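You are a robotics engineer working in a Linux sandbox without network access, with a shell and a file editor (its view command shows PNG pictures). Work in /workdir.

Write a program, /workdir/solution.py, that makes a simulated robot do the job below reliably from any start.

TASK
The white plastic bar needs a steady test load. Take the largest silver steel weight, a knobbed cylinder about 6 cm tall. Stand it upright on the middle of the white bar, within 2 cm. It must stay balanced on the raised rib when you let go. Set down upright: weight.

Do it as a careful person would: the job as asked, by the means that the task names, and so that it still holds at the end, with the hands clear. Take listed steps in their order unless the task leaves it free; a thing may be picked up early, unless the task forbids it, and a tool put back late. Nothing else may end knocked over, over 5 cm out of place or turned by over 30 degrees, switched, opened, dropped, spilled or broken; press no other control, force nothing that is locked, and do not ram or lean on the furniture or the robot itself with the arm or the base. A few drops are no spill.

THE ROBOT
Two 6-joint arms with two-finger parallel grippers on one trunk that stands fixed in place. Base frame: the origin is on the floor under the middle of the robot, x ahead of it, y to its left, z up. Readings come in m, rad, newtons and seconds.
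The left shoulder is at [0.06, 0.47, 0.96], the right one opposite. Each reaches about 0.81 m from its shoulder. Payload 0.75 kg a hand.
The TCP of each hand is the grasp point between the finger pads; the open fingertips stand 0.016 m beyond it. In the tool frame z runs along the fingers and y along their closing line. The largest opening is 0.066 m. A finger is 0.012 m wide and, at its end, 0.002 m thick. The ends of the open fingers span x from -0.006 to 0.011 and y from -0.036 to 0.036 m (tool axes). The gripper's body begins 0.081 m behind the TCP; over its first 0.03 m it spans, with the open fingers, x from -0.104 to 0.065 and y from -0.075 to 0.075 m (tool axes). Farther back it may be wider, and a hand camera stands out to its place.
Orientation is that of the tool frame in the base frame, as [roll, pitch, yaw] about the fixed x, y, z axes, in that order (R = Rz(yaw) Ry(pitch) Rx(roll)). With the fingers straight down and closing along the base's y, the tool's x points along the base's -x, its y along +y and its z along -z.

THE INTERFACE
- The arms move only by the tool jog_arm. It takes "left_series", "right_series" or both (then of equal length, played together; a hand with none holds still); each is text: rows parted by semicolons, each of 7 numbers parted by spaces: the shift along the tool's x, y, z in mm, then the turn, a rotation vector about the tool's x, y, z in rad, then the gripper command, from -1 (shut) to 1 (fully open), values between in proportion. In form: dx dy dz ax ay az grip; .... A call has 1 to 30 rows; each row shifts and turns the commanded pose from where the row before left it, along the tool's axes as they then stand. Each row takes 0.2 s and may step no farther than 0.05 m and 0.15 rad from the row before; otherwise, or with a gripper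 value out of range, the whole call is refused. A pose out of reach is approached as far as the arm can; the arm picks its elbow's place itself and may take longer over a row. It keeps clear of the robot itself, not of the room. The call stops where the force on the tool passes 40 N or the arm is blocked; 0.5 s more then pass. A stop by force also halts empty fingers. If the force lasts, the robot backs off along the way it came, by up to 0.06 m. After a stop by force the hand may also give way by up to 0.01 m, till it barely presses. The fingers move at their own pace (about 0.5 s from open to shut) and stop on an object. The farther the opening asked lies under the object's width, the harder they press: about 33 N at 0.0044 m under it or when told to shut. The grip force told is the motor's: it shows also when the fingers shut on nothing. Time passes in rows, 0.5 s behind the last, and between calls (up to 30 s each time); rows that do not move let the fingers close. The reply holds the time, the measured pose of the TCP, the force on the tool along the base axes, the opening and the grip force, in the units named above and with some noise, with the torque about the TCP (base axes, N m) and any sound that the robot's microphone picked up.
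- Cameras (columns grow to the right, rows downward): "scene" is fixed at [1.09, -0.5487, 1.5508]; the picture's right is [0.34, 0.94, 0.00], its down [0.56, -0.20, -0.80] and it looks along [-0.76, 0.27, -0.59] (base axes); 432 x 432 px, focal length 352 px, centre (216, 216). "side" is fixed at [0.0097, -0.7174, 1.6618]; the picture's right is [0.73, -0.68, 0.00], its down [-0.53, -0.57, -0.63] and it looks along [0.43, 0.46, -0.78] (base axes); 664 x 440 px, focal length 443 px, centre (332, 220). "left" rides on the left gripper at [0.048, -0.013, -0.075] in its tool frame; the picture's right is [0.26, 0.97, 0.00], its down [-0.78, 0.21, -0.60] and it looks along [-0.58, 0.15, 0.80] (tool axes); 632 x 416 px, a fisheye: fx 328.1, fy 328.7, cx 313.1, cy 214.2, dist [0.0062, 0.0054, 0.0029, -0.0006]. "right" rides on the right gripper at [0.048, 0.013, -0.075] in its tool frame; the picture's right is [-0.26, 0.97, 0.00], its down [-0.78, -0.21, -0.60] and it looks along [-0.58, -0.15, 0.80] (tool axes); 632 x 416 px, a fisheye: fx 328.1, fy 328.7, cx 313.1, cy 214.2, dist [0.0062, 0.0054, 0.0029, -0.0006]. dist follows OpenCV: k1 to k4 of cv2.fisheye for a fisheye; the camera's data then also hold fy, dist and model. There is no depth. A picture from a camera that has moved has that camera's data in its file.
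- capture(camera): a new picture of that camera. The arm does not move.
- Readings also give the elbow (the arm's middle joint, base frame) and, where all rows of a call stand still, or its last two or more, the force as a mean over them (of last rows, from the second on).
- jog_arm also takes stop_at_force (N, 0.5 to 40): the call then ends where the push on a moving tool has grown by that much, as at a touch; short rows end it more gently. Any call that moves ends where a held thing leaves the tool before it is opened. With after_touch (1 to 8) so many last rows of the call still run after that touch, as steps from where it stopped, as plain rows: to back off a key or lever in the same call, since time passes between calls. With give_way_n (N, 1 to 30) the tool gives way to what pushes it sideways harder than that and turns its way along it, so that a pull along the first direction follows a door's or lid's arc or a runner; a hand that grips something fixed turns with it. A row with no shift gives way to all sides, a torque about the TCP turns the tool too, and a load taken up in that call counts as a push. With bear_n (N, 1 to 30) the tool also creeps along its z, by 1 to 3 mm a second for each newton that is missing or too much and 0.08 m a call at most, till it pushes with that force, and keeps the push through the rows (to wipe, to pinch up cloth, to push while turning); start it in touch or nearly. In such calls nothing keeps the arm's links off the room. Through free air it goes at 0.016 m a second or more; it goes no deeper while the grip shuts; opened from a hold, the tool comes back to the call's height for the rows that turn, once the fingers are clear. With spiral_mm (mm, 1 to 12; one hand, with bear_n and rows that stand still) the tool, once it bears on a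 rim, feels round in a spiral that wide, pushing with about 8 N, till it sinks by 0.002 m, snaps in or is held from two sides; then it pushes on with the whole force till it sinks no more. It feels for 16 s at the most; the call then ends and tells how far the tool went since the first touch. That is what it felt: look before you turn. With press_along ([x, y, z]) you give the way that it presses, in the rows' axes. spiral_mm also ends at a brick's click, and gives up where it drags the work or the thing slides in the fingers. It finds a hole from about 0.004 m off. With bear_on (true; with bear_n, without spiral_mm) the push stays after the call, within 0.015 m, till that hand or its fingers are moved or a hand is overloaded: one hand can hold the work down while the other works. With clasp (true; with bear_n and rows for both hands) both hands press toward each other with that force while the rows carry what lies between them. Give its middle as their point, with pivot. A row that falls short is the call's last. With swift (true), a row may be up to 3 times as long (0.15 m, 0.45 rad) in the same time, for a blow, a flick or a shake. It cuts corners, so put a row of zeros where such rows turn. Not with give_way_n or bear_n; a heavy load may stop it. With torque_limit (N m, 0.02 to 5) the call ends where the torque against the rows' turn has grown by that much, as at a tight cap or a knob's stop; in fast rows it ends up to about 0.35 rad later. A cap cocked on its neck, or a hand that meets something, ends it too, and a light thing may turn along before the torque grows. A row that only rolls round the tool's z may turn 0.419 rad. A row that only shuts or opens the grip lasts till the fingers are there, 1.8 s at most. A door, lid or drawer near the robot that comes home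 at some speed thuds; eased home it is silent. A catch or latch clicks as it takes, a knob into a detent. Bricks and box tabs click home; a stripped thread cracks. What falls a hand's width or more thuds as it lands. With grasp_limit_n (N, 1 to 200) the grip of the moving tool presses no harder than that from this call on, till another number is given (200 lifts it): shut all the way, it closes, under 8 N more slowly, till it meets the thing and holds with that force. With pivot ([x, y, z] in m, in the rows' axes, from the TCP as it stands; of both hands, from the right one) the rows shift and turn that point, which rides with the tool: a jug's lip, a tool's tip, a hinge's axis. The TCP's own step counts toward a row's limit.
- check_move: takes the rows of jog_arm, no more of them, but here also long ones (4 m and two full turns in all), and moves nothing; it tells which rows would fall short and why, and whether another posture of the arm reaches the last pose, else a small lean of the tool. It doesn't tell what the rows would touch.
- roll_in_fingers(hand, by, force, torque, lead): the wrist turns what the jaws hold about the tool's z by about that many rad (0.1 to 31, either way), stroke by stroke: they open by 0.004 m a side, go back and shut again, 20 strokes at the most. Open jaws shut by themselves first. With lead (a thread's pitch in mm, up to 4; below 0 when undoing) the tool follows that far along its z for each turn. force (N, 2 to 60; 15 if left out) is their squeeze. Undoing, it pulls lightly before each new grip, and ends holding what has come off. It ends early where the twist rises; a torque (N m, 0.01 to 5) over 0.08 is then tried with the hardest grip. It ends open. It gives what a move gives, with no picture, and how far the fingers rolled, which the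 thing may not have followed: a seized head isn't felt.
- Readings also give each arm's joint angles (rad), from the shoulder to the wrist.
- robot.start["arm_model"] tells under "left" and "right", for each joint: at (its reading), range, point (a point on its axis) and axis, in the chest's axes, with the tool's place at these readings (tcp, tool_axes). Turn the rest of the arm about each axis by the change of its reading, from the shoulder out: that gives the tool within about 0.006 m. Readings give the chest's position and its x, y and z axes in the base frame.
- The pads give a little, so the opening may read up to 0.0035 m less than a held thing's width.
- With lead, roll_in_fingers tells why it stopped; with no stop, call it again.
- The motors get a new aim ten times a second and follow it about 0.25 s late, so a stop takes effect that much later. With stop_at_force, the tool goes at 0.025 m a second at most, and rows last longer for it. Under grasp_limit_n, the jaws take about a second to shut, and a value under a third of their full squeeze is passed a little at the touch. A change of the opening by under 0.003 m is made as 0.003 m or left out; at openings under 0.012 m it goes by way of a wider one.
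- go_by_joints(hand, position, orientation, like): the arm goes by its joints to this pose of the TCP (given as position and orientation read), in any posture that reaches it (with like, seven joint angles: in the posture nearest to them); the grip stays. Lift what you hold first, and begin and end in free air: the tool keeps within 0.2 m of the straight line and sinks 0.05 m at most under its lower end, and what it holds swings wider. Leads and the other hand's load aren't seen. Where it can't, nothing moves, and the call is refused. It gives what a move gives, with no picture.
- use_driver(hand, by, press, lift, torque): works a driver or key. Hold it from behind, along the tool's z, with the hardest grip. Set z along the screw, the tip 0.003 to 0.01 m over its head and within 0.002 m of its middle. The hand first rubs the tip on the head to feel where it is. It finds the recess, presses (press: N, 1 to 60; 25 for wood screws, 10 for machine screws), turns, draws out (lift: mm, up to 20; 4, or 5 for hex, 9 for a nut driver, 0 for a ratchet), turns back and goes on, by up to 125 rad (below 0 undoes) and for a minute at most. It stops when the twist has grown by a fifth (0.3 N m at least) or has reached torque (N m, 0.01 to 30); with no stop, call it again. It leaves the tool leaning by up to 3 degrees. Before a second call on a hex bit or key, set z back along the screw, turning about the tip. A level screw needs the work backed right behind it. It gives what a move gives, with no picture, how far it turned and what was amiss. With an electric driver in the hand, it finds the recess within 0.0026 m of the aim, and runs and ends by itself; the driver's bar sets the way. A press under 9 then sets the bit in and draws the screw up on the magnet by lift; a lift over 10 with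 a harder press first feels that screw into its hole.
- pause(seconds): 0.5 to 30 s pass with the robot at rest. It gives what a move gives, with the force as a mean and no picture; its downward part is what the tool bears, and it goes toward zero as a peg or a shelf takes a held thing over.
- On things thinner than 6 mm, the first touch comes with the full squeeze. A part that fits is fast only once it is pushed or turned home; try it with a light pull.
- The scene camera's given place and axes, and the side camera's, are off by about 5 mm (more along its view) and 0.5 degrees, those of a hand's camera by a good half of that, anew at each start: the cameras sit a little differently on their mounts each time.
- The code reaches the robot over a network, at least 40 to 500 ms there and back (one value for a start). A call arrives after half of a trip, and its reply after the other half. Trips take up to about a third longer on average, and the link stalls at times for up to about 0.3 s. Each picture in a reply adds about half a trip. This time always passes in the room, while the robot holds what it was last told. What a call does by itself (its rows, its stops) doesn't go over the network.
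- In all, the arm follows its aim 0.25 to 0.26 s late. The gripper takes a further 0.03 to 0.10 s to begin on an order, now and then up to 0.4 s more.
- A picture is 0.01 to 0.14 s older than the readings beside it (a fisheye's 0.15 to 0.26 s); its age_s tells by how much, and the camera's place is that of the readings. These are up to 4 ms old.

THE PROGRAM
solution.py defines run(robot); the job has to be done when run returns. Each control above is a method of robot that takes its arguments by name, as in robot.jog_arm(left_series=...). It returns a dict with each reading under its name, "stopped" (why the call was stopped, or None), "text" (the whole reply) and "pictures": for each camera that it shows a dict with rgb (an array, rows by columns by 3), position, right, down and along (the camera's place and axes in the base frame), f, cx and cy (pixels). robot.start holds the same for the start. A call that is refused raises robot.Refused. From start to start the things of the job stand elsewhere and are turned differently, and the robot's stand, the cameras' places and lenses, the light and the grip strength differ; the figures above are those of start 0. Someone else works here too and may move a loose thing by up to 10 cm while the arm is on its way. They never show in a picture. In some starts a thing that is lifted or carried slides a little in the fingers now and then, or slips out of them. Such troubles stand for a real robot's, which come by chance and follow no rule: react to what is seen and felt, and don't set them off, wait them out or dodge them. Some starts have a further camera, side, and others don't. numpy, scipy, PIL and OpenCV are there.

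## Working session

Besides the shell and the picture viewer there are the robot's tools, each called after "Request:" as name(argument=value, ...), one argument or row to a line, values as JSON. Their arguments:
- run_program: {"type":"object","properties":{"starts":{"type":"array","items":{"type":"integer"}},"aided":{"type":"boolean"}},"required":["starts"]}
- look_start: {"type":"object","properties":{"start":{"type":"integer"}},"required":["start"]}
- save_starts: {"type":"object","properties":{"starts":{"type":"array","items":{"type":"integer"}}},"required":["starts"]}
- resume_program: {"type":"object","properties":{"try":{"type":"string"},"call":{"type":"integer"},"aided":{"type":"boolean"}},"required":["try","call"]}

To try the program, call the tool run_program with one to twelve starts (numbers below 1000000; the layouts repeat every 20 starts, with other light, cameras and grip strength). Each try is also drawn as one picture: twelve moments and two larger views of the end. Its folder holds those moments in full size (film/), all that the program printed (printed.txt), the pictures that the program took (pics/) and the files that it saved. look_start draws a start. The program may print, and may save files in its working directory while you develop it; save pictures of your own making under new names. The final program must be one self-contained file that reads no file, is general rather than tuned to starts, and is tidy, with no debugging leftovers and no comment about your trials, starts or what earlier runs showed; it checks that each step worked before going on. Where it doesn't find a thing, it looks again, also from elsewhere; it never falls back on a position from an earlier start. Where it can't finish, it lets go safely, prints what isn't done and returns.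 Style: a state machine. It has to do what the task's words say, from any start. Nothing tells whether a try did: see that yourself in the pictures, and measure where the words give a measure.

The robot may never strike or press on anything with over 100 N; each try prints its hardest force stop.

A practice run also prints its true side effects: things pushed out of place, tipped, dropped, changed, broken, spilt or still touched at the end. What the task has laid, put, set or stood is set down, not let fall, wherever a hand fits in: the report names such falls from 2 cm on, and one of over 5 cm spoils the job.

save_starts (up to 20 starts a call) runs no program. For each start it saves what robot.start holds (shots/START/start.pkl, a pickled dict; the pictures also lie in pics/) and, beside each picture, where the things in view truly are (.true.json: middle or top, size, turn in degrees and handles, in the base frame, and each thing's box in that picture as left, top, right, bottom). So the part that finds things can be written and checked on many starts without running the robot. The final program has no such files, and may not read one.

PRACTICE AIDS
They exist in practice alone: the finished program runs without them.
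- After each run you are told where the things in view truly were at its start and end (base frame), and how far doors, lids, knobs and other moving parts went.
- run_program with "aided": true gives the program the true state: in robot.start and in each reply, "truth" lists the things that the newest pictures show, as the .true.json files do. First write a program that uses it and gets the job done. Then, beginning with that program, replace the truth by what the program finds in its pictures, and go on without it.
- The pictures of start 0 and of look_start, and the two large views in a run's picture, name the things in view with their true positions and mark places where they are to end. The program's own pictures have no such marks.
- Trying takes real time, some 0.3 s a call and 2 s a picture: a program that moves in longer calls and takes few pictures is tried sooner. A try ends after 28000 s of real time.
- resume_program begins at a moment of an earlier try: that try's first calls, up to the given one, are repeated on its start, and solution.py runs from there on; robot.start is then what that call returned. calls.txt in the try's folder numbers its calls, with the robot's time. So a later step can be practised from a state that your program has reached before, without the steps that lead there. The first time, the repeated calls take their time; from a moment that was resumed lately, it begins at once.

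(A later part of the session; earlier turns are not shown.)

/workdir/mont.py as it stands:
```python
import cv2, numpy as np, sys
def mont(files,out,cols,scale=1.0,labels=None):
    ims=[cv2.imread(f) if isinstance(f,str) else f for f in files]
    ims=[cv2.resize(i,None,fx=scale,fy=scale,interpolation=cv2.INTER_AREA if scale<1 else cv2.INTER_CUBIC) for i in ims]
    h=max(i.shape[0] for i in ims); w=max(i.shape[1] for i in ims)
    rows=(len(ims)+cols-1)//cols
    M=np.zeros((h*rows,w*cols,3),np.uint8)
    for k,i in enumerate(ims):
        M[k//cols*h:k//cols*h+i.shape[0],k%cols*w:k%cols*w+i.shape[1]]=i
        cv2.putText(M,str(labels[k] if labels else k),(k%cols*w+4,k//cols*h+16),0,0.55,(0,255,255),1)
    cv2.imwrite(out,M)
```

```bash
cd /workdir; ls runs/003_start1 runs/003_start1/pics | head -40; head -40 runs/003_start1/printed.txt; python3 - <<'E'
import pickle
from mont import *
import glob
L=pickle.load(open(glob.glob('runs/003_start1/**/log.pkl',recursive=True)[0],'rb'))
ims=[];lab=[]
for tag,r in L:
    for c,p in r.get('pictures',{}).items():
        if c=='right' and tag in('high','pre','at','shut','lift','over','down3','down7','open'): ims.append(p['rgb'][...,::-1].copy());lab.append(tag)
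    if r.get('pictures'):
        print(tag,[(t['name'][:5],t['centre'],t['tilt'],t['yaw']) for t in r['truth'] if t['name'] in('white bar','500 g test weight')],r['right_position'])
mont(ims,'v/a.png',3,1,lab)
E
```

```text
runs/003_start1:
calls.txt
film
film.png
log.pkl
pics
printed.txt
solution.py

runs/003_start1/pics:
000_left.json
000_left.png
000_right.json
000_right.png
000_scene.json
000_scene.png
000_side.json
000_side.png
002_right.json
002_right.png
006_right.json
006_right.png
008_right.json
008_right.png
010_right.json
010_right.png
011_side.json
011_side.png
014_right.json
014_right.png
016_right.json
016_right.png
017_side.json
017_side.png
020_right.json
020_right.png
021_side.json
021_side.png
022_left.json
022_left.png
high cmd [ 0.3814 -0.166   0.9893] err mm [-0.6  2.  -6.3] rot [-0.6  0.9  0.1] F [10.3, 12.6, 0.8] w 0.066 0.0 [0.761, -0.059, 0.0, 2.075, 0.003, 0.41, 0.0] None [] 3.2
clock: 3.2
left_position: [0.3394, 0.1006, 1.0118]
left_orientation: [3.133, -0.009, 3.138]
left_contact_force: [5.2, -6.0, 5.3]
left_mean force: [5.35, -6.75, 4.13]
left_ft_torque: [0.19, 0.27, 0.0]
left_grip_width: 0.066
left_grip_force: 0.1
left_joint angles: [0.923, 0.377, 0.0, 1.213, 0.002, 1.566, 0.92]
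left_elbow: [0.1602, 0.3379, 1.217]
right_position: [0.3808, -0.164, 0.983]
right_orientation: [3.138, 0.715, -2.384]
right_contact_force: [10.3, 12.6, 0.8]
right_mean force: [9.96, 11.51, 0.0]
right_ft_torque: [-0.37, 0.25, -0.01]
right_grip_width: 0.066
right_grip_force: 0.0
right_joint angles: [0.761, -0.059, 0.0, 2.075, 0.003, 0.41, 0.0]
right_elbow: [0.09, -0.4411, 1.2632]
right joints allow a turn about the tool's z of: [2.967, -2.967]
chest position: [-0.0001, -0.0, 0.96]
chest axes: [[1.0, 0.0, 0.0], [0.0, 1.0, 0.0], [0.0, 0.0, 1.0]]
taken
still cmd [ 0.3814 -0.166   0.9893] err mm [-0.7  1.7 -6.4] rot [-0.6  0.9  0.1] F [9.2, 10.7, -0.3] w 0.066 0.0 [0.761, -0.061, 0.0, 2.077, 0.003, 0.41, 0.0] None [] 4.5
pre cmd [ 0.3911 -0.1568  0.8945] err mm [1.2 2.6 6.7] rot [ 0.7 -0.5 -0.1] F [2.6, 1.7, 7.2] w 0.066 0.1 [0.761, 0.138, 0.0, 2.168, -0.012, 0.089, 0.017] None [] 6.3
pre2 cmd [ 0.4106 -0.1384  0.8647] err mm [-2.2 -1.3  1.3] rot [ 0.   0.2 -0.1] F [-8.8, -9.4, 4.3] w 0.066 0.0 [0.759, 0.279, 0.0, 2.103, -0.002, 0.028, 0.003] None [] 7.8
at cmd [ 0.43  -0.12   0.835] err mm [-2.1 -0.9  2.7] rot [ 0.1  0.2 -0.1] F [-9.0, -9.0, 6.1] w 0.066 0.0 [0.759, 0.412, 0.0, 2.005, 0.007, -0.005, -0.002] None [] 9.8
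shut cmd [ 0.43  -0.12   0.835] err mm [-2.4  0.8  3.6] rot [ 0.1 -0.1  0.2] F [-11.0, -9.1, 4.6] w 0.038 33.2 [0.763, 0.414, 0.0, 2.002, -0.005, -0.005, 0.005] None [] 11.7
lift cmd [ 0.43  -0.12   0.905] err mm [ -6.6  -3.1 -24.6] rot [-2.   2.4  0.3] F [1.2, 0.5, -17.0] w 0.0377 31.8 [0.761, 0.305, 0.0, 1.962, 0.019, 0.195, -0.019] None [] 14.6
over cmd [0.45  0.08  0.912] err mm [-2.2 -2.5 -8.9] rot [-0.8  0.7 -0.2] F [-16.5, -23.9, -5.7] w 0.0377 31.9 [0.955, 0.766, 0.0, 1.077, -0.003, 0.585, 0.007] None [] 18.9
down0 cmd [0.45  0.08  0.907] err mm [-2.2 -2.4 -7.1] rot [-0.8  0.7 -0.2] F [-7.2, -11.6, -1.2] w 0.0377 31.5 [0.955, 0.773, 0.0, 1.077, -0.003, 0.581, 0.007] None [] 20.7
down1 cmd [0.45  0.08  0.902] err mm [-1.5 -1.5 -6.7] rot [-0.8  0.6 -0.2] F [-4.8, -7.7, 0.2] w 0.0377 31.7 [0.955, 0.782, 0.0, 1.075, -0.003, 0.571, 0.007] None [] 22.2
down2 cmd [0.45  0.08  0.897] err mm [-0.9 -0.5 -3.8] rot [-0.5  0.4 -0.2] F [2.5, 2.6, 2.4] w 0.0377 31.9 [0.955, 0.785, 0.0, 1.079, -0.005, 0.557, 0.007] None [] 23.7
down3 cmd [0.45  0.08  0.892] err mm [-0.9 -0.3 -3.4] rot [-0.5  0.5 -0.2] F [1.1, 0.9, 1.8] w 0.0377 31.9 [0.955, 0.791, 0.0, 1.084, -0.005, 0.546, 0.007] None [] 25.3
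down4 cmd [0.45  0.08  0.887] err mm [-1.1 -0.5 -2.9] rot [-0.5  0.4 -0.2] F [1.2, 3.0, 1.9] w 0.0377 31.6 [0.955, 0.796, 0.0, 1.091, -0.003, 0.534, 0.005] None [] 26.8
down5 cmd [0.45  0.08  0.882] err mm [-0.9 -0.5 -3.1] rot [-0.6  0.4 -0.1] F [1.0, 0.4, 1.0] w 0.0377 31.8 [0.955, 0.805, 0.0, 1.093, -0.003, 0.525, 0.005] None [] 28.3
down6 cmd [0.45  0.08  0.877] err mm [-0.9 -0.4 -3.1] rot [-0.5  0.3 -0.2] F [2.5, 3.7, 2.9] w 0.0377 31.7 [0.955, 0.81, 0.0, 1.1, -0.003, 0.51, 0.005] None [] 29.9
down7 cmd [0.45  0.08  0.872] err mm [-0.5  0.3  2. ] rot [-0.2  0.2 -0.2] F [1.9, 2.9, 2.6] w 0.0377 31.2 [0.955, 0.812, 0.0, 1.103, -0.003, 0.499, 0.005] None [] 31.4
open cmd [0.45  0.08  0.872] err mm [ 0.4 -0.3  1.5] rot [-0.2  0.2 -0.2] F [-3.2, -6.0, 3.3] w 0.0658 0.0 [0.955, 0.812, 0.0, 1.101, -0.003, 0.499, 0.005] None [] 33.4Traceback (most recent call last):
  File "<stdin>", line 10, in <module>
KeyError: 'right_position'
```

View /workdir/v/a.png

```text
The path /workdir/v/a.png does not exist. Please provide a valid path.
```

View /workdir/runs/003_start1/film.png

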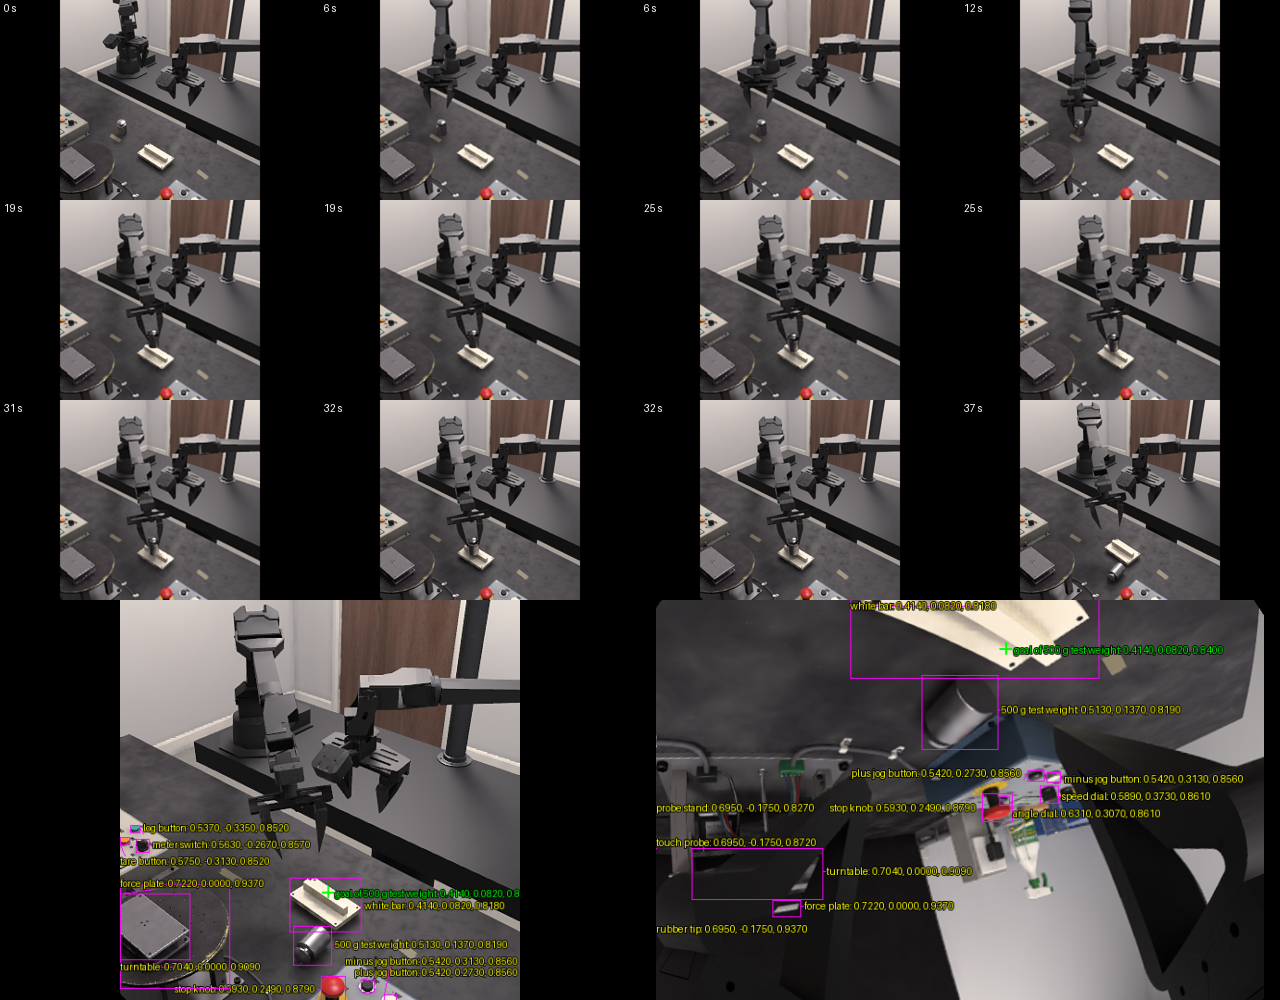

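```bash
cd /workdir; python3 - <<'E'
import pickle
from mont import *
import glob
L=pickle.load(open('runs/003_start1/log.pkl','rb'))
ims=[];lab=[]
for tag,r in L:
    for c,p in r.get('pictures',{}).items():
        if c=='right' and tag in('high','pre','at','shut','lift','over','down3','down7','open'): ims.append(p['rgb'][::-1,::-1,::-1].copy());lab.append(tag)
    if r.get('pictures'):
        if 'right' in r['pictures']: print(tag,[(t['name'][:5],t['centre'],t['tilt'],t['yaw']) for t in r['truth'] if t['name'] in('white bar','500 g test weight')],pos)
    else: pos=r['right_position']
print(r.keys(), L[0][1].keys())
mont(ims,'v/a.png',3,1,lab)
E
```

```text
high [('500 g', [0.43, -0.12, 0.831], 0, -90.0), ('white', [0.45, 0.08, 0.818], 0, -90.0)] [0.3808, -0.164, 0.983]
pre [('500 g', [0.43, -0.12, 0.831], 0, -90.0), ('white', [0.45, 0.08, 0.818], 0, -90.0)] [0.3923, -0.1542, 0.9012]
pre2 [('500 g', [0.43, -0.12, 0.831], 0, -90.0), ('white', [0.45, 0.08, 0.818], 0, -90.0)] [0.4084, -0.1397, 0.866]
at [('500 g', [0.43, -0.12, 0.831], 0, -90.0), ('white', [0.45, 0.08, 0.818], 0, -90.0)] [0.4279, -0.1209, 0.8377]
shut [('500 g', [0.436, -0.127, 0.831], 0, -90.0), ('white', [0.45, 0.08, 0.818], 0, -90.0)] [0.4276, -0.1192, 0.8386]
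lift [('500 g', [0.431, -0.131, 0.873], 3, -91.0), ('white', [0.45, 0.08, 0.818], 0, -90.0)] [0.4234, -0.1231, 0.8804]
over [('500 g', [0.454, 0.073, 0.898], 3, -78.0), ('white', [0.45, 0.08, 0.818], 0, -90.0)] [0.4478, 0.0775, 0.9031]
down0 [('500 g', [0.454, 0.073, 0.894], 3, -78.0), ('white', [0.45, 0.08, 0.818], 0, -90.0)] [0.4478, 0.0776, 0.8999]
down1 [('500 g', [0.455, 0.074, 0.89], 3, -78.0), ('white', [0.45, 0.08, 0.818], 0, -90.0)] [0.4485, 0.0785, 0.8953]
down2 [('500 g', [0.456, 0.075, 0.888], 3, -78.0), ('white', [0.45, 0.08, 0.818], 0, -90.0)] [0.4491, 0.0795, 0.8932]
down3 [('500 g', [0.456, 0.075, 0.883], 3, -78.0), ('white', [0.45, 0.08, 0.818], 0, -90.0)] [0.4491, 0.0797, 0.8886]
down4 [('500 g', [0.456, 0.075, 0.879], 3, -78.0), ('white', [0.45, 0.08, 0.818], 0, -90.0)] [0.4489, 0.0795, 0.8841]
down5 [('500 g', [0.456, 0.075, 0.873], 3, -79.0), ('white', [0.45, 0.08, 0.818], 0, -90.0)] [0.4491, 0.0795, 0.8789]
down6 [('500 g', [0.457, 0.075, 0.868], 3, -79.0), ('white', [0.45, 0.08, 0.818], 0, -90.0)] [0.4491, 0.0796, 0.8739]
down7 [('500 g', [0.457, 0.076, 0.868], 3, -78.0), ('white', [0.45, 0.08, 0.818], 0, -90.0)] [0.4495, 0.0803, 0.874]
open [('500 g', [0.513, 0.137, 0.819], 90, 96.0), ('white', [0.414, 0.082, 0.818], 0, -94.0)] [0.4504, 0.0797, 0.8735]
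back [('500 g', [0.513, 0.137, 0.819], 90, 96.0), ('white', [0.414, 0.082, 0.818], 0, -94.0)] [0.4182, 0.037, 0.9137]
dict_keys(['stopped', 'text', 'taken', 'truth', 'pictures']) dict_keys(['stopped', 'text', 'clock', 'left_position', 'left_orientation', 'left_contact_force', 'left_mean force', 'left_ft_torque', 'left_grip_width', 'left_grip_force', 'left_joint angles', 'left_elbow', 'right_position', 'right_orientation', 'right_contact_force', 'right_mean force', 'right_ft_torque', 'right_grip_width', 'right_grip_force', 'right_joint angles', 'right_elbow', "right joints allow a turn about the tool's z of", 'chest position', 'chest axes', 'truth', 'pictures'])
```

View /workdir/v/a.png

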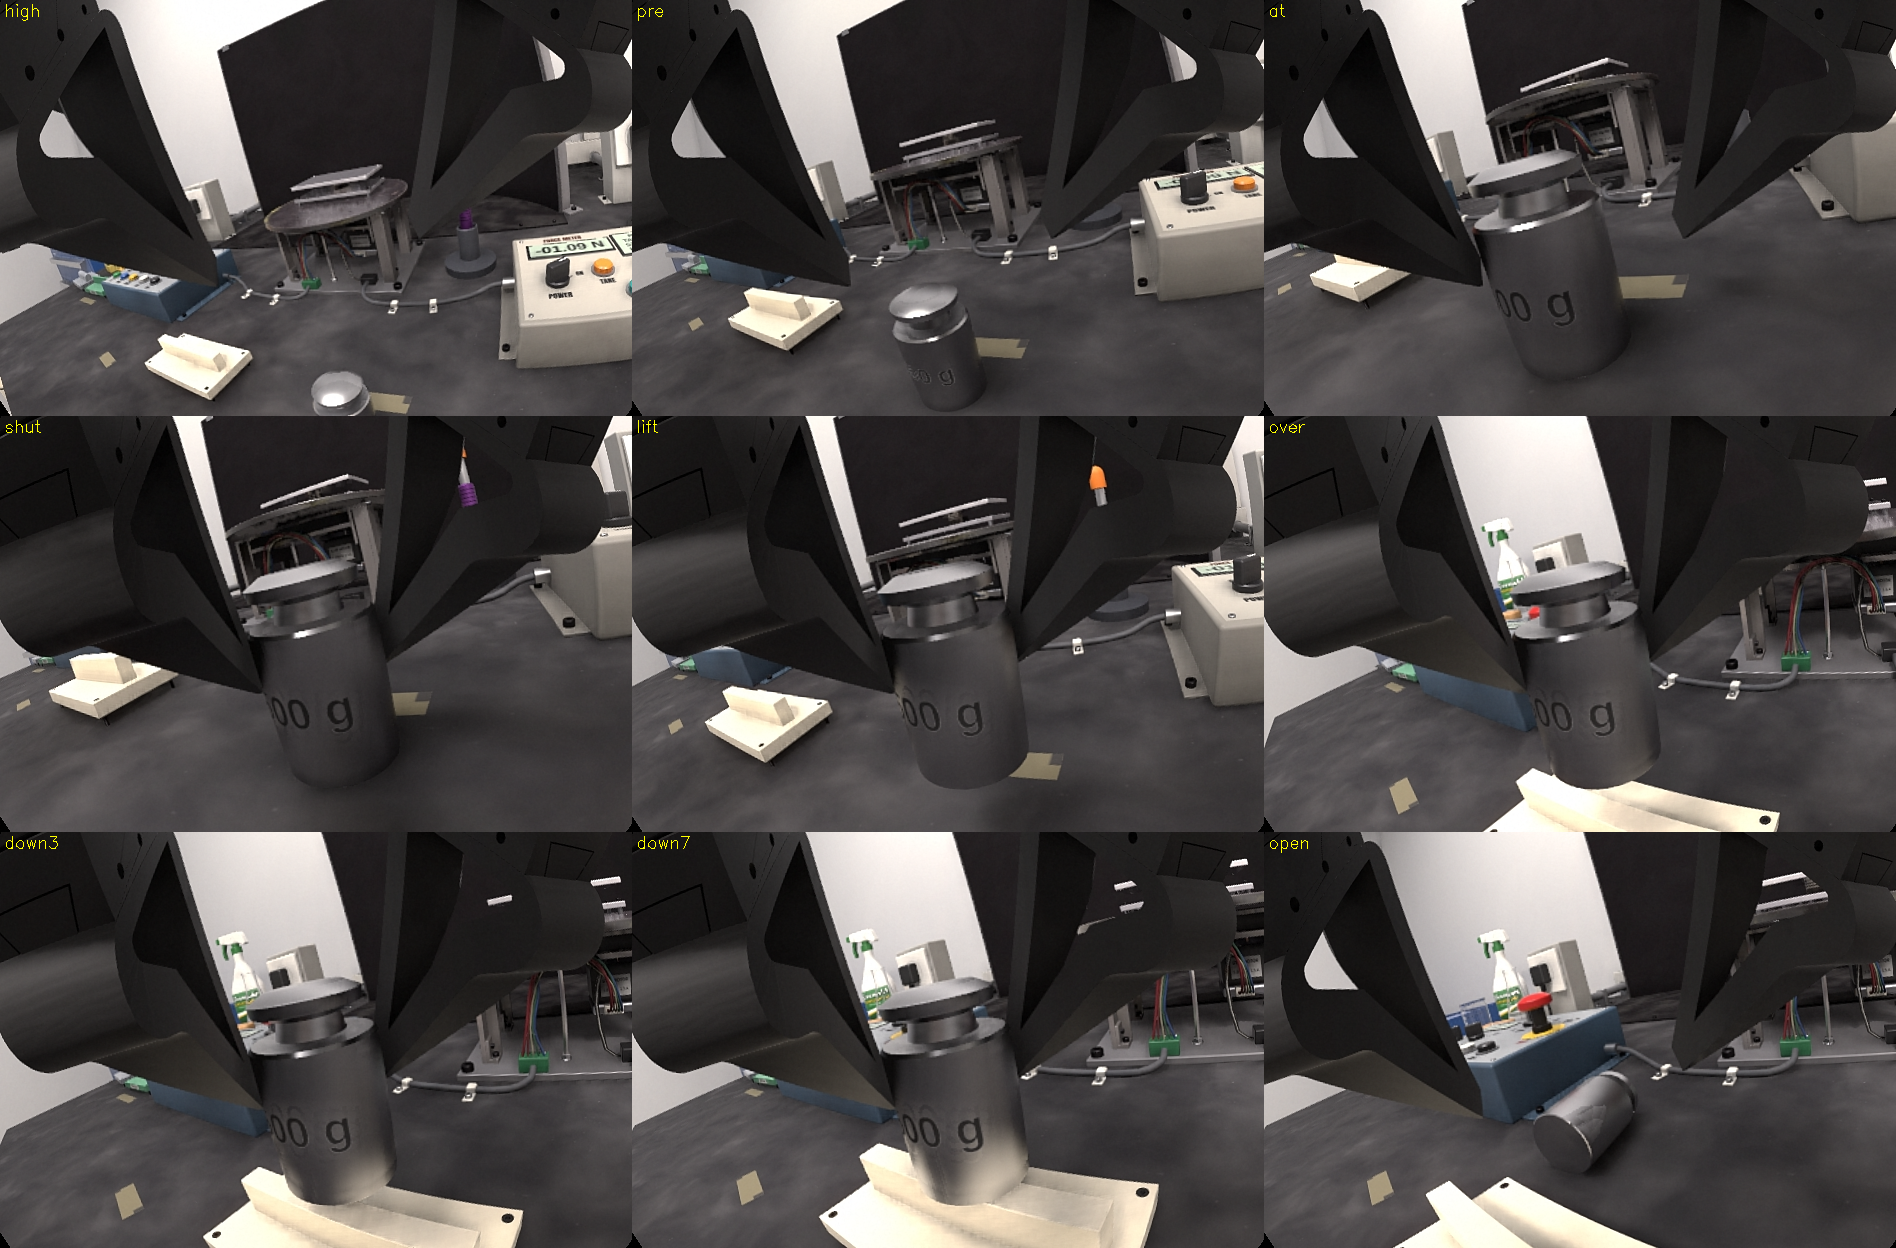

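```bash
cd /workdir; python3 - <<'E'
import pickle
from mont import *
L=pickle.load(open('runs/003_start1/log.pkl','rb'))
P={tag:r['pictures']['right']['rgb'][::-1,::-1,::-1].copy() for tag,r in L if 'right' in r.get('pictures',{})}
g=lambda i:(255*(i/255.)**.7).astype(np.uint8)
mont([g(P['at'][130:400,190:390]),g(P['down3'][130:400,220:420]),P['lift'][200:400,50:250]],'v/a.png',3,3.3)
E
```

```text
(no output)
```

View /workdir/v/a.png

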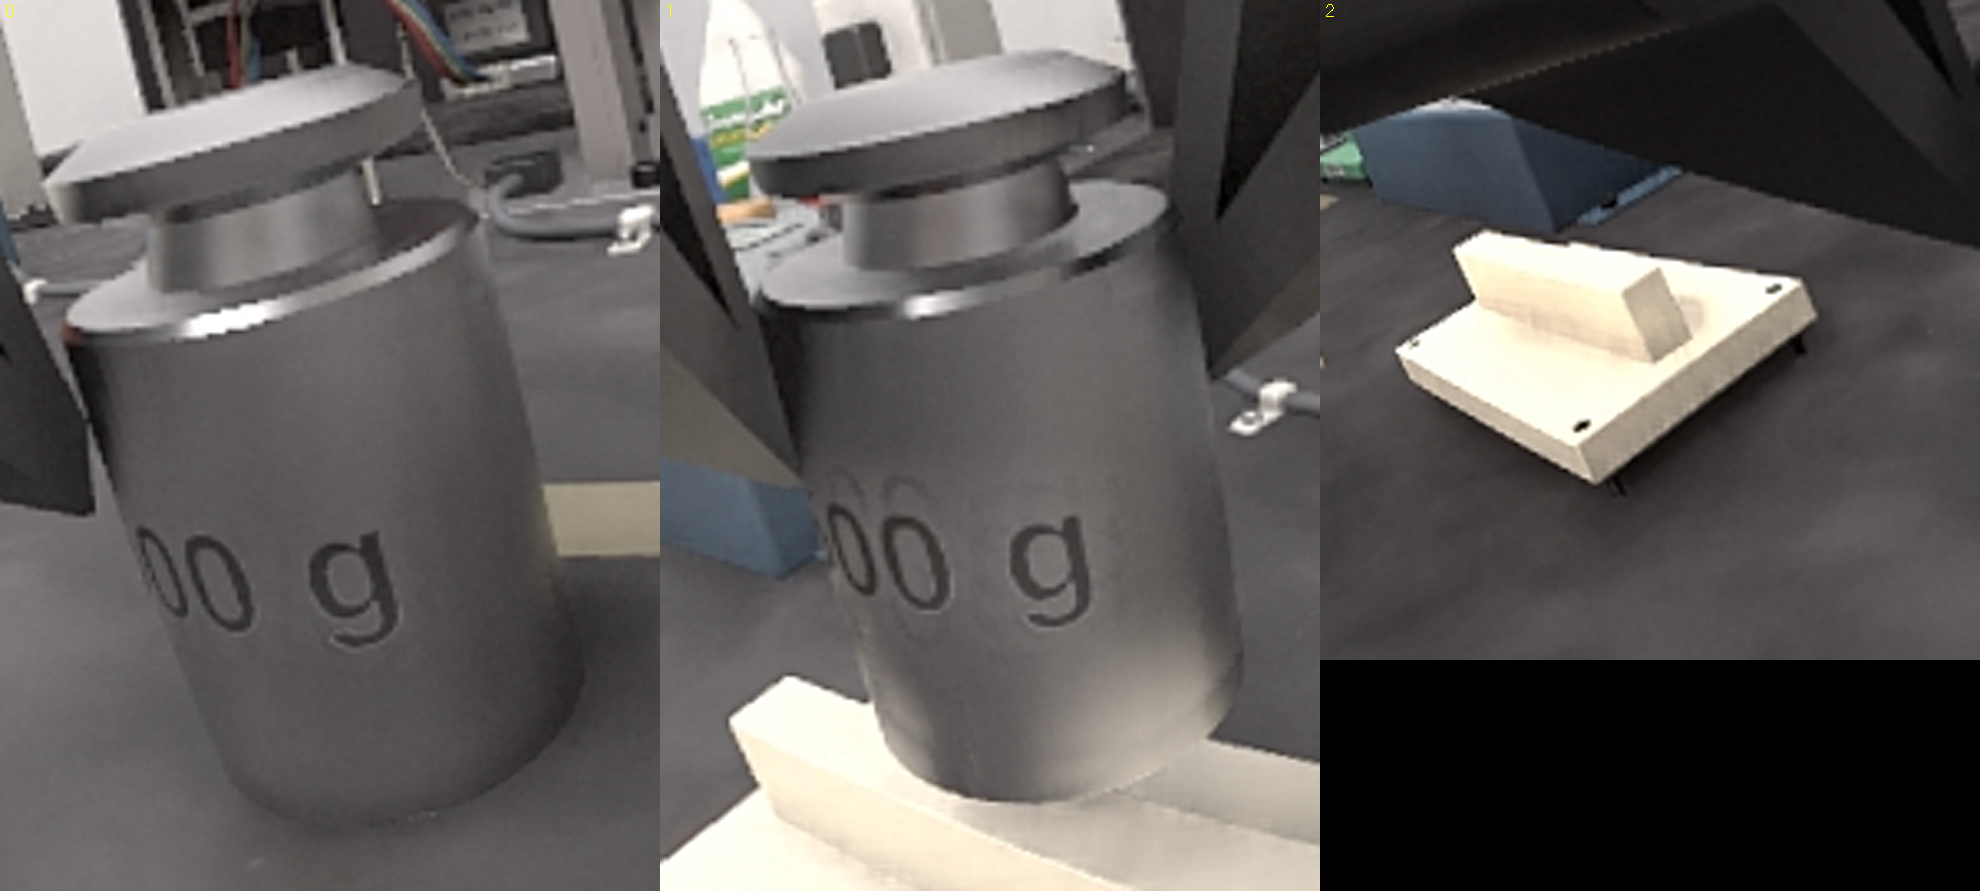

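```bash
cd /workdir; cat > vis.py <<'E'
import cv2
import numpy as np
from scipy.spatial.transform import Rotation

UP = np.array([0.0, 0.0, 1.0])


def unit(v):
    return v / np.maximum(np.linalg.norm(v, axis=-1, keepdims=True), 1e-12)


def turn(rotvec):
    return Rotation.from_rotvec(rotvec).as_matrix()


def rotvec_of(matrix):
    return Rotation.from_matrix(matrix).as_rotvec()


class Pose:
    def __init__(self, p, R=None):
        self.p = np.array(p, float)
        self.R = np.eye(3) if R is None else np.array(R, float)

    def out(self, points):
        return points @ self.R.T + self.p

    def into(self, points):
        return (points - self.p) @ self.R

    def __matmul__(self, other):
        return Pose(self.out(other.p), self.R @ other.R)

    def inverse(self):
        return Pose(-self.p @ self.R, self.R.T)

    def shifted(self, by):
        return Pose(self.p + by, self.R)


def slab(start, way, low, high):
    way = np.where(np.abs(way) < 1e-9, 1e-9, way)
    a, b = (low - start) / way, (high - start) / way
    return np.minimum(a, b), np.maximum(a, b)


class Weight:
    RADIUS, SHOULDER, CHAMFER, HEIGHT = 0.019, 0.047, 0.001, 0.062
    NECK_RADIUS, KNOB_RADIUS, KNOB_LOW, KNOB_HIGH = 0.0105, 0.017, 0.054, 0.058
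    FOOT = 0.0005
    SIZE = 0.038

    @classmethod
    def drums(cls):
        dome = cls.HEIGHT - cls.KNOB_HIGH
        return [(cls.RADIUS, cls.FOOT, cls.SHOULDER - cls.CHAMFER), (cls.RADIUS - cls.CHAMFER, 0.0, cls.SHOULDER),
                (cls.NECK_RADIUS, cls.SHOULDER, cls.KNOB_LOW),
                (cls.KNOB_RADIUS, cls.KNOB_LOW, cls.KNOB_HIGH),
                (0.7 * cls.KNOB_RADIUS, cls.KNOB_HIGH, cls.KNOB_HIGH + 0.5 * dome)]

    @classmethod
    def hides(cls, points, eye, margin=-0.0002):
        way = eye - points
        a = (way[:, :2] ** 2).sum(1) + 1e-12
        b = (points[:, :2] * way[:, :2]).sum(1)
        hidden = np.zeros(len(points), bool)
        for radius, low, high in cls.drums():
            root = b * b - a * ((points[:, :2] ** 2).sum(1) - (radius + margin) ** 2)
            half = np.sqrt(np.maximum(root, 0))
            near, far = slab(points[:, 2], way[:, 2], low - margin, high + margin)
            hidden |= np.maximum(np.maximum(near, (-b - half) / a), 0) < np.minimum(far, (-b + half) / a)
        return hidden

    @classmethod
    def edges(cls, eye, spacing):
        points, ways = [], []
        facing = np.arctan2(eye[1], eye[0])
        for radius, z in ((cls.RADIUS, cls.FOOT), (cls.RADIUS, cls.SHOULDER - cls.CHAMFER),
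                          (cls.RADIUS - cls.CHAMFER, cls.SHOULDER),
                          (cls.KNOB_RADIUS, cls.KNOB_LOW), (cls.KNOB_RADIUS, cls.KNOB_HIGH)):
            t = facing + np.linspace(0, 2 * np.pi, int(2 * np.pi * radius / spacing), endpoint=False)
            points.append(np.c_[radius * np.cos(t), radius * np.sin(t), np.full(len(t), z)])
            ways.append(np.c_[-np.sin(t), np.cos(t), 0 * t])
        for radius, low, high in (cls.drums()[0], cls.drums()[2], cls.drums()[3]):
            limb = np.arccos(min(1.0, radius / max(np.hypot(eye[0], eye[1]), 1e-6)))
            z = np.arange(low + spacing / 2, high, spacing)
            for t in (facing - limb, facing + limb):
                points.append(np.c_[np.full((len(z), 2), [radius * np.cos(t), radius * np.sin(t)]), z])
                ways.append(np.tile(UP, (len(z), 1)))
        points, ways = np.vstack(points), np.vstack(ways)
        return points, ways, np.zeros(len(points))


class Bar:
    LENGTH, WIDTH, PLATE_LOW, PLATE_TOP = 0.119, 0.068, 0.008, 0.017
    RIB_LENGTH, RIB_WIDTH, HEIGHT = 0.1, 0.012, 0.037
    SCREW_X, SCREW_Y, SCREW_RADIUS = 0.053, 0.0275, 0.002
    SIZE = 0.068

    @classmethod
    def boxes(cls):
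        return [(np.array([-l / 2, -w / 2, low]), np.array([l / 2, w / 2, high])) for l, w, low, high in (
            (cls.LENGTH, cls.WIDTH, cls.PLATE_LOW, cls.PLATE_TOP),
            (cls.RIB_LENGTH, cls.RIB_WIDTH, cls.PLATE_TOP, cls.HEIGHT))]

    @classmethod
    def hides(cls, points, eye, margin=-0.0002):
        hidden = np.zeros(len(points), bool)
        for low, high in cls.boxes():
            near, far = slab(points, eye - points, low - margin, high + margin)
            hidden |= np.maximum(near.max(1), 0) < far.min(1)
        return hidden

    @classmethod
    def screws(cls):
        return np.array([[i * cls.SCREW_X, j * cls.SCREW_Y, cls.PLATE_TOP] for i in (-1, 1) for j in (-1, 1)])

    @classmethod
    def edges(cls, eye, spacing):
        points, ways = [], []
        for low, high in cls.boxes():
            for axis in range(3):
                n = max(1, int((high[axis] - low[axis]) / spacing))
                along = low[axis] + (np.arange(n) + 0.5) / n * (high[axis] - low[axis])
                for one in (low, high):
                    for other in (low, high):
                        line = np.empty((n, 3))
                        line[:, axis], line[:, axis - 1], line[:, axis - 2] = along, one[axis - 1], other[axis - 2]
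                        points.append(line)
                        ways.append(np.tile(np.eye(3)[axis], (n, 1)))
        t = np.arange(8) * np.pi / 4
        for screw in cls.screws():
            points.append(screw + cls.SCREW_RADIUS * np.c_[np.cos(t), np.sin(t), 0 * t])
            ways.append(np.c_[-np.sin(t), np.cos(t), 0 * t])
        points, ways = np.vstack(points), np.vstack(ways)
        return points, ways, np.zeros(len(points))


class View:
    def __init__(self, picture):
        self.rgb = picture["rgb"].astype(np.float32)
        self.camera = Pose(picture["position"], Rotation.from_matrix(
            np.c_[picture["right"], picture["down"], picture["along"]]).as_matrix())
        self.focal = np.array([picture["f"], picture.get("fy", picture["f"])])
        self.centre = np.array([picture["cx"], picture["cy"]]) - 0.5
        self.dist = picture["dist"] if picture.get("model") == "fisheye" else None
        self.grey = cv2.GaussianBlur(self.rgb.mean(2), (0, 0), 0.6)
        self.free = np.zeros(self.grey.shape, np.uint8)
        self.free[3:-3, 3:-3] = 1

    def project(self, points):
        q = self.camera.into(points)
        if self.dist is None:
            return q[..., :2] / np.maximum(q[..., 2:], 1e-3) * self.focal + self.centre
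        off = np.maximum(np.hypot(q[..., 0], q[..., 1]), 1e-9)
        angle = np.minimum(np.arctan2(off, q[..., 2]), 1.6)
        bent = angle * np.polyval([*self.dist[::-1], 1.0], angle * angle)
        return q[..., :2] * (bent / off)[..., None] * self.focal + self.centre

    def rays(self, pixels):
        xy = (pixels - self.centre) / self.focal
        if self.dist is None:
            return unit(np.c_[xy, np.ones(len(xy))]) @ self.camera.R.T
        angle = bent = np.maximum(np.linalg.norm(xy, axis=1), 1e-9)
        for _ in range(5):
            angle = bent / np.polyval([*self.dist[::-1], 1.0], angle * angle)
        return np.c_[xy * (np.sin(angle) / bent)[:, None], np.cos(angle)] @ self.camera.R.T

    def pixel_size(self, point):
        return np.linalg.norm(point - self.camera.p) / self.focal[0]

    @staticmethod
    def sample(image, pixels, mode=cv2.INTER_LINEAR):
        flat = pixels.reshape(len(pixels), -1, 2).astype(np.float32)
        values = cv2.remap(image, flat, None, mode)
        return values.reshape(pixels.shape[:-1] + image.shape[2:])

    def sees(self, pixels):
        return self.sample(self.free, pixels, cv2.INTER_NEAREST) > 0

    def outline(self, model, pose, spacing=4.0, others=()):
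        eye = pose.into(self.camera.p)
        points, ways, _ = model.edges(eye, spacing * self.pixel_size(pose.p))
        shown = ~model.hides(points, eye)
        for other, place in others:
            shown &= ~other.hides(place.into(pose.out(points)), place.into(self.camera.p), 0.001)
        points, ways = pose.out(points[shown]), ways[shown] @ pose.R.T
        pixels = self.project(points)
        run = self.project(points + 1e-4 * ways) - pixels
        return points, pixels, unit(run[:, ::-1] * [-1, 1])

    def nearest_edges(self, pixels, normals, reach):
        steps = np.arange(-np.ceil(2 * reach) - 2, np.ceil(2 * reach) + 2.1, 0.5)
        across = pixels[:, None] + steps[:, None] * normals[:, None]
        tangent = (normals[:, ::-1] * [-1, 1])[:, None]
        profile = sum(self.sample(self.grey, across + k * tangent) for k in (-1.5, 0.0, 1.5)) / 3
        slope = np.abs(profile[:, 2:] - profile[:, :-2])
        left, mid, right = slope[:, :-2], slope[:, 1:-1], slope[:, 2:]
        offset = steps[2:-2] + 0.25 * (right - left) / np.maximum(2 * mid - left - right, 1e-3)
        strength = mid ** 2 / (mid ** 2 + 3.0 ** 2) * ((mid >= left) & (mid > right))
        merit = strength * mid ** 0.3 * np.exp(-0.5 * (offset / reach) ** 2)
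        best = np.arange(len(pixels)), merit.argmax(1)
        return np.clip(offset[best], -3 * reach, 3 * reach), strength[best]


def fit(view, model, pose, sigma=(0.02, 0.1), reaches=(4, 4, 3, 2, 2, 1.5, 1, 1), others=()):
    prior = np.repeat(1.0 / np.array(sigma), 3)
    first = pose
    for reach in reaches:
        points, pixels, normals = view.outline(model, pose, others=others)
        seen = view.sees(pixels)
        if seen.sum() < 12:
            return pose, 0.0, 0.0
        points, pixels, normals = points[seen], pixels[seen], normals[seen]
        offset, strength = view.nearest_edges(pixels, normals, reach)
        motions = [np.broadcast_to(a, points.shape) for a in np.eye(3)] + [np.cross(a, points - pose.p) for a in np.eye(3)]
        jacobian = np.stack([((view.project(points + 1e-5 * m) - pixels) * normals).sum(1) / 1e-5 for m in motions], 1)
        gone = np.r_[pose.p - first.p, rotvec_of(pose.R @ first.R.T)]
        step = np.zeros(6)
        for _ in range(4):
            trust = strength / (1 + ((offset - jacobian @ step) / (0.6 * reach)) ** 2) ** 2
            normal = jacobian.T @ (jacobian * trust[:, None]) + np.diag(prior ** 2)
            step = np.linalg.solve(normal, jacobian.T @ (trust * offset) - prior ** 2 * gone)
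        pose = Pose(pose.p + step[:3], turn(step[3:]) @ pose.R)
    match = strength * np.exp(-0.5 * ((offset - jacobian @ step) / 0.7) ** 2)
    return pose, float(match.mean()), float(seen.mean())
E
cat > dev.py <<'E'
import pickle, json, numpy as np, cv2
from mont import mont
def draw(view, items, zoom=4, pad=15, flip=False, gamma=.8):
    px=[]
    for m,p,o in items:
        _,q,_=view.outline(m,p,others=o); px.append(q[view.sees(q)])
    px=np.vstack(px)
    H,W=view.grey.shape
    x0,y0=np.maximum(px.min(0)-pad,0).astype(int); x1,y1=np.minimum(px.max(0)+pad,[W,H]).astype(int)
    im=(255*(view.rgb[y0:y1,x0:x1,::-1]/255)**gamma).astype(np.uint8)
    if zoom>20: zoom=zoom/max(x1-x0,y1-y0)
    im=cv2.resize(im,None,fx=zoom,fy=zoom,interpolation=cv2.INTER_CUBIC)
    for q in px:
        cv2.circle(im,tuple(np.round(((q-[x0,y0]+.5)*zoom-.5)*16).astype(int)),16,(0,0,255),-1,cv2.LINE_AA,4)
    return im[::-1,::-1].copy() if flip else im
def truth(things,Pose,turn):
    T={t['name']:t for t in things}; out=[]
    for n,h in(('500 g test weight',.031),('white bar',.018)):
        t=T.get(n)
        out.append(None if t is None else Pose(np.array(t['centre'])-[0,0,h],turn([0,0,np.radians(t['yaw'])])))
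    return out
E
cat > c1.py <<'E'
from vis import *; from dev import *
L=pickle.load(open('runs/003_start1/log.pkl','rb'))
ims=[]
for tag,r in L:
    if 'right' not in r.get('pictures',{}): continue
    v=View(r['pictures']['right']); w,b=truth(r['truth'],Pose,turn)
    if tag in('pre','at','down3'):
        best=None
        rng=np.random.default_rng(0)
        for k in range(150):
            f=fit(v,Weight,w.shifted(rng.normal(0,.006,3)))
            if best is None or f[1]>best[1]: best=f
        print(tag,'w',((best[0].p-w.p)*1000).round(1),best[0].R[:,2].round(3),best[1:]); ims.append(draw(v,[(Weight,best[0],())],600,flip=True))
        wp=best[0]
    if tag in('high','lift','down3'):
        best=None
        rng=np.random.default_rng(0); o=[(Weight,wp)] if tag=='down3' else ()
        for k in range(150):
            f=fit(v,Bar,b.shifted(rng.normal(0,.008,3)),others=o)
            if best is None or f[1]>best[1]: best=f
        print(tag,'b',((best[0].p-b.p)*1000).round(1),best[0].R[:,2].round(3),best[1:]); ims.append(draw(v,[(Bar,best[0],o)],600,flip=True))
mont(ims,'v/a.png',3)
E
time python3 c1.py
```

```text
high b [ -9.   -5.6 -19.7] [-0.038  0.075  0.996] (0.7507939171076596, 1.0)
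pre w [-5.2  7.5 -5.7] [-0.02   0.078  0.997] (0.5783890508248117, 1.0)
at w [-4.6 10.  -4.5] [-0.023  0.063  0.998] (0.5367605807112131, 1.0)
lift b [-17.4   5.9 -15.6] [-0.047  0.02   0.999] (0.40081692529824586, 1.0)
down3 w [-3.9  7.9  0.5] [0.031 0.074 0.997] (0.4152389177249495, 1.0)
down3 b [ 0.4  2.7 -6.2] [-0.067  0.043  0.997] (0.5339111781657979, 0.46028513238289204)
real	0m13.985s
user	0m13.738s
sys	0m0.149s
```

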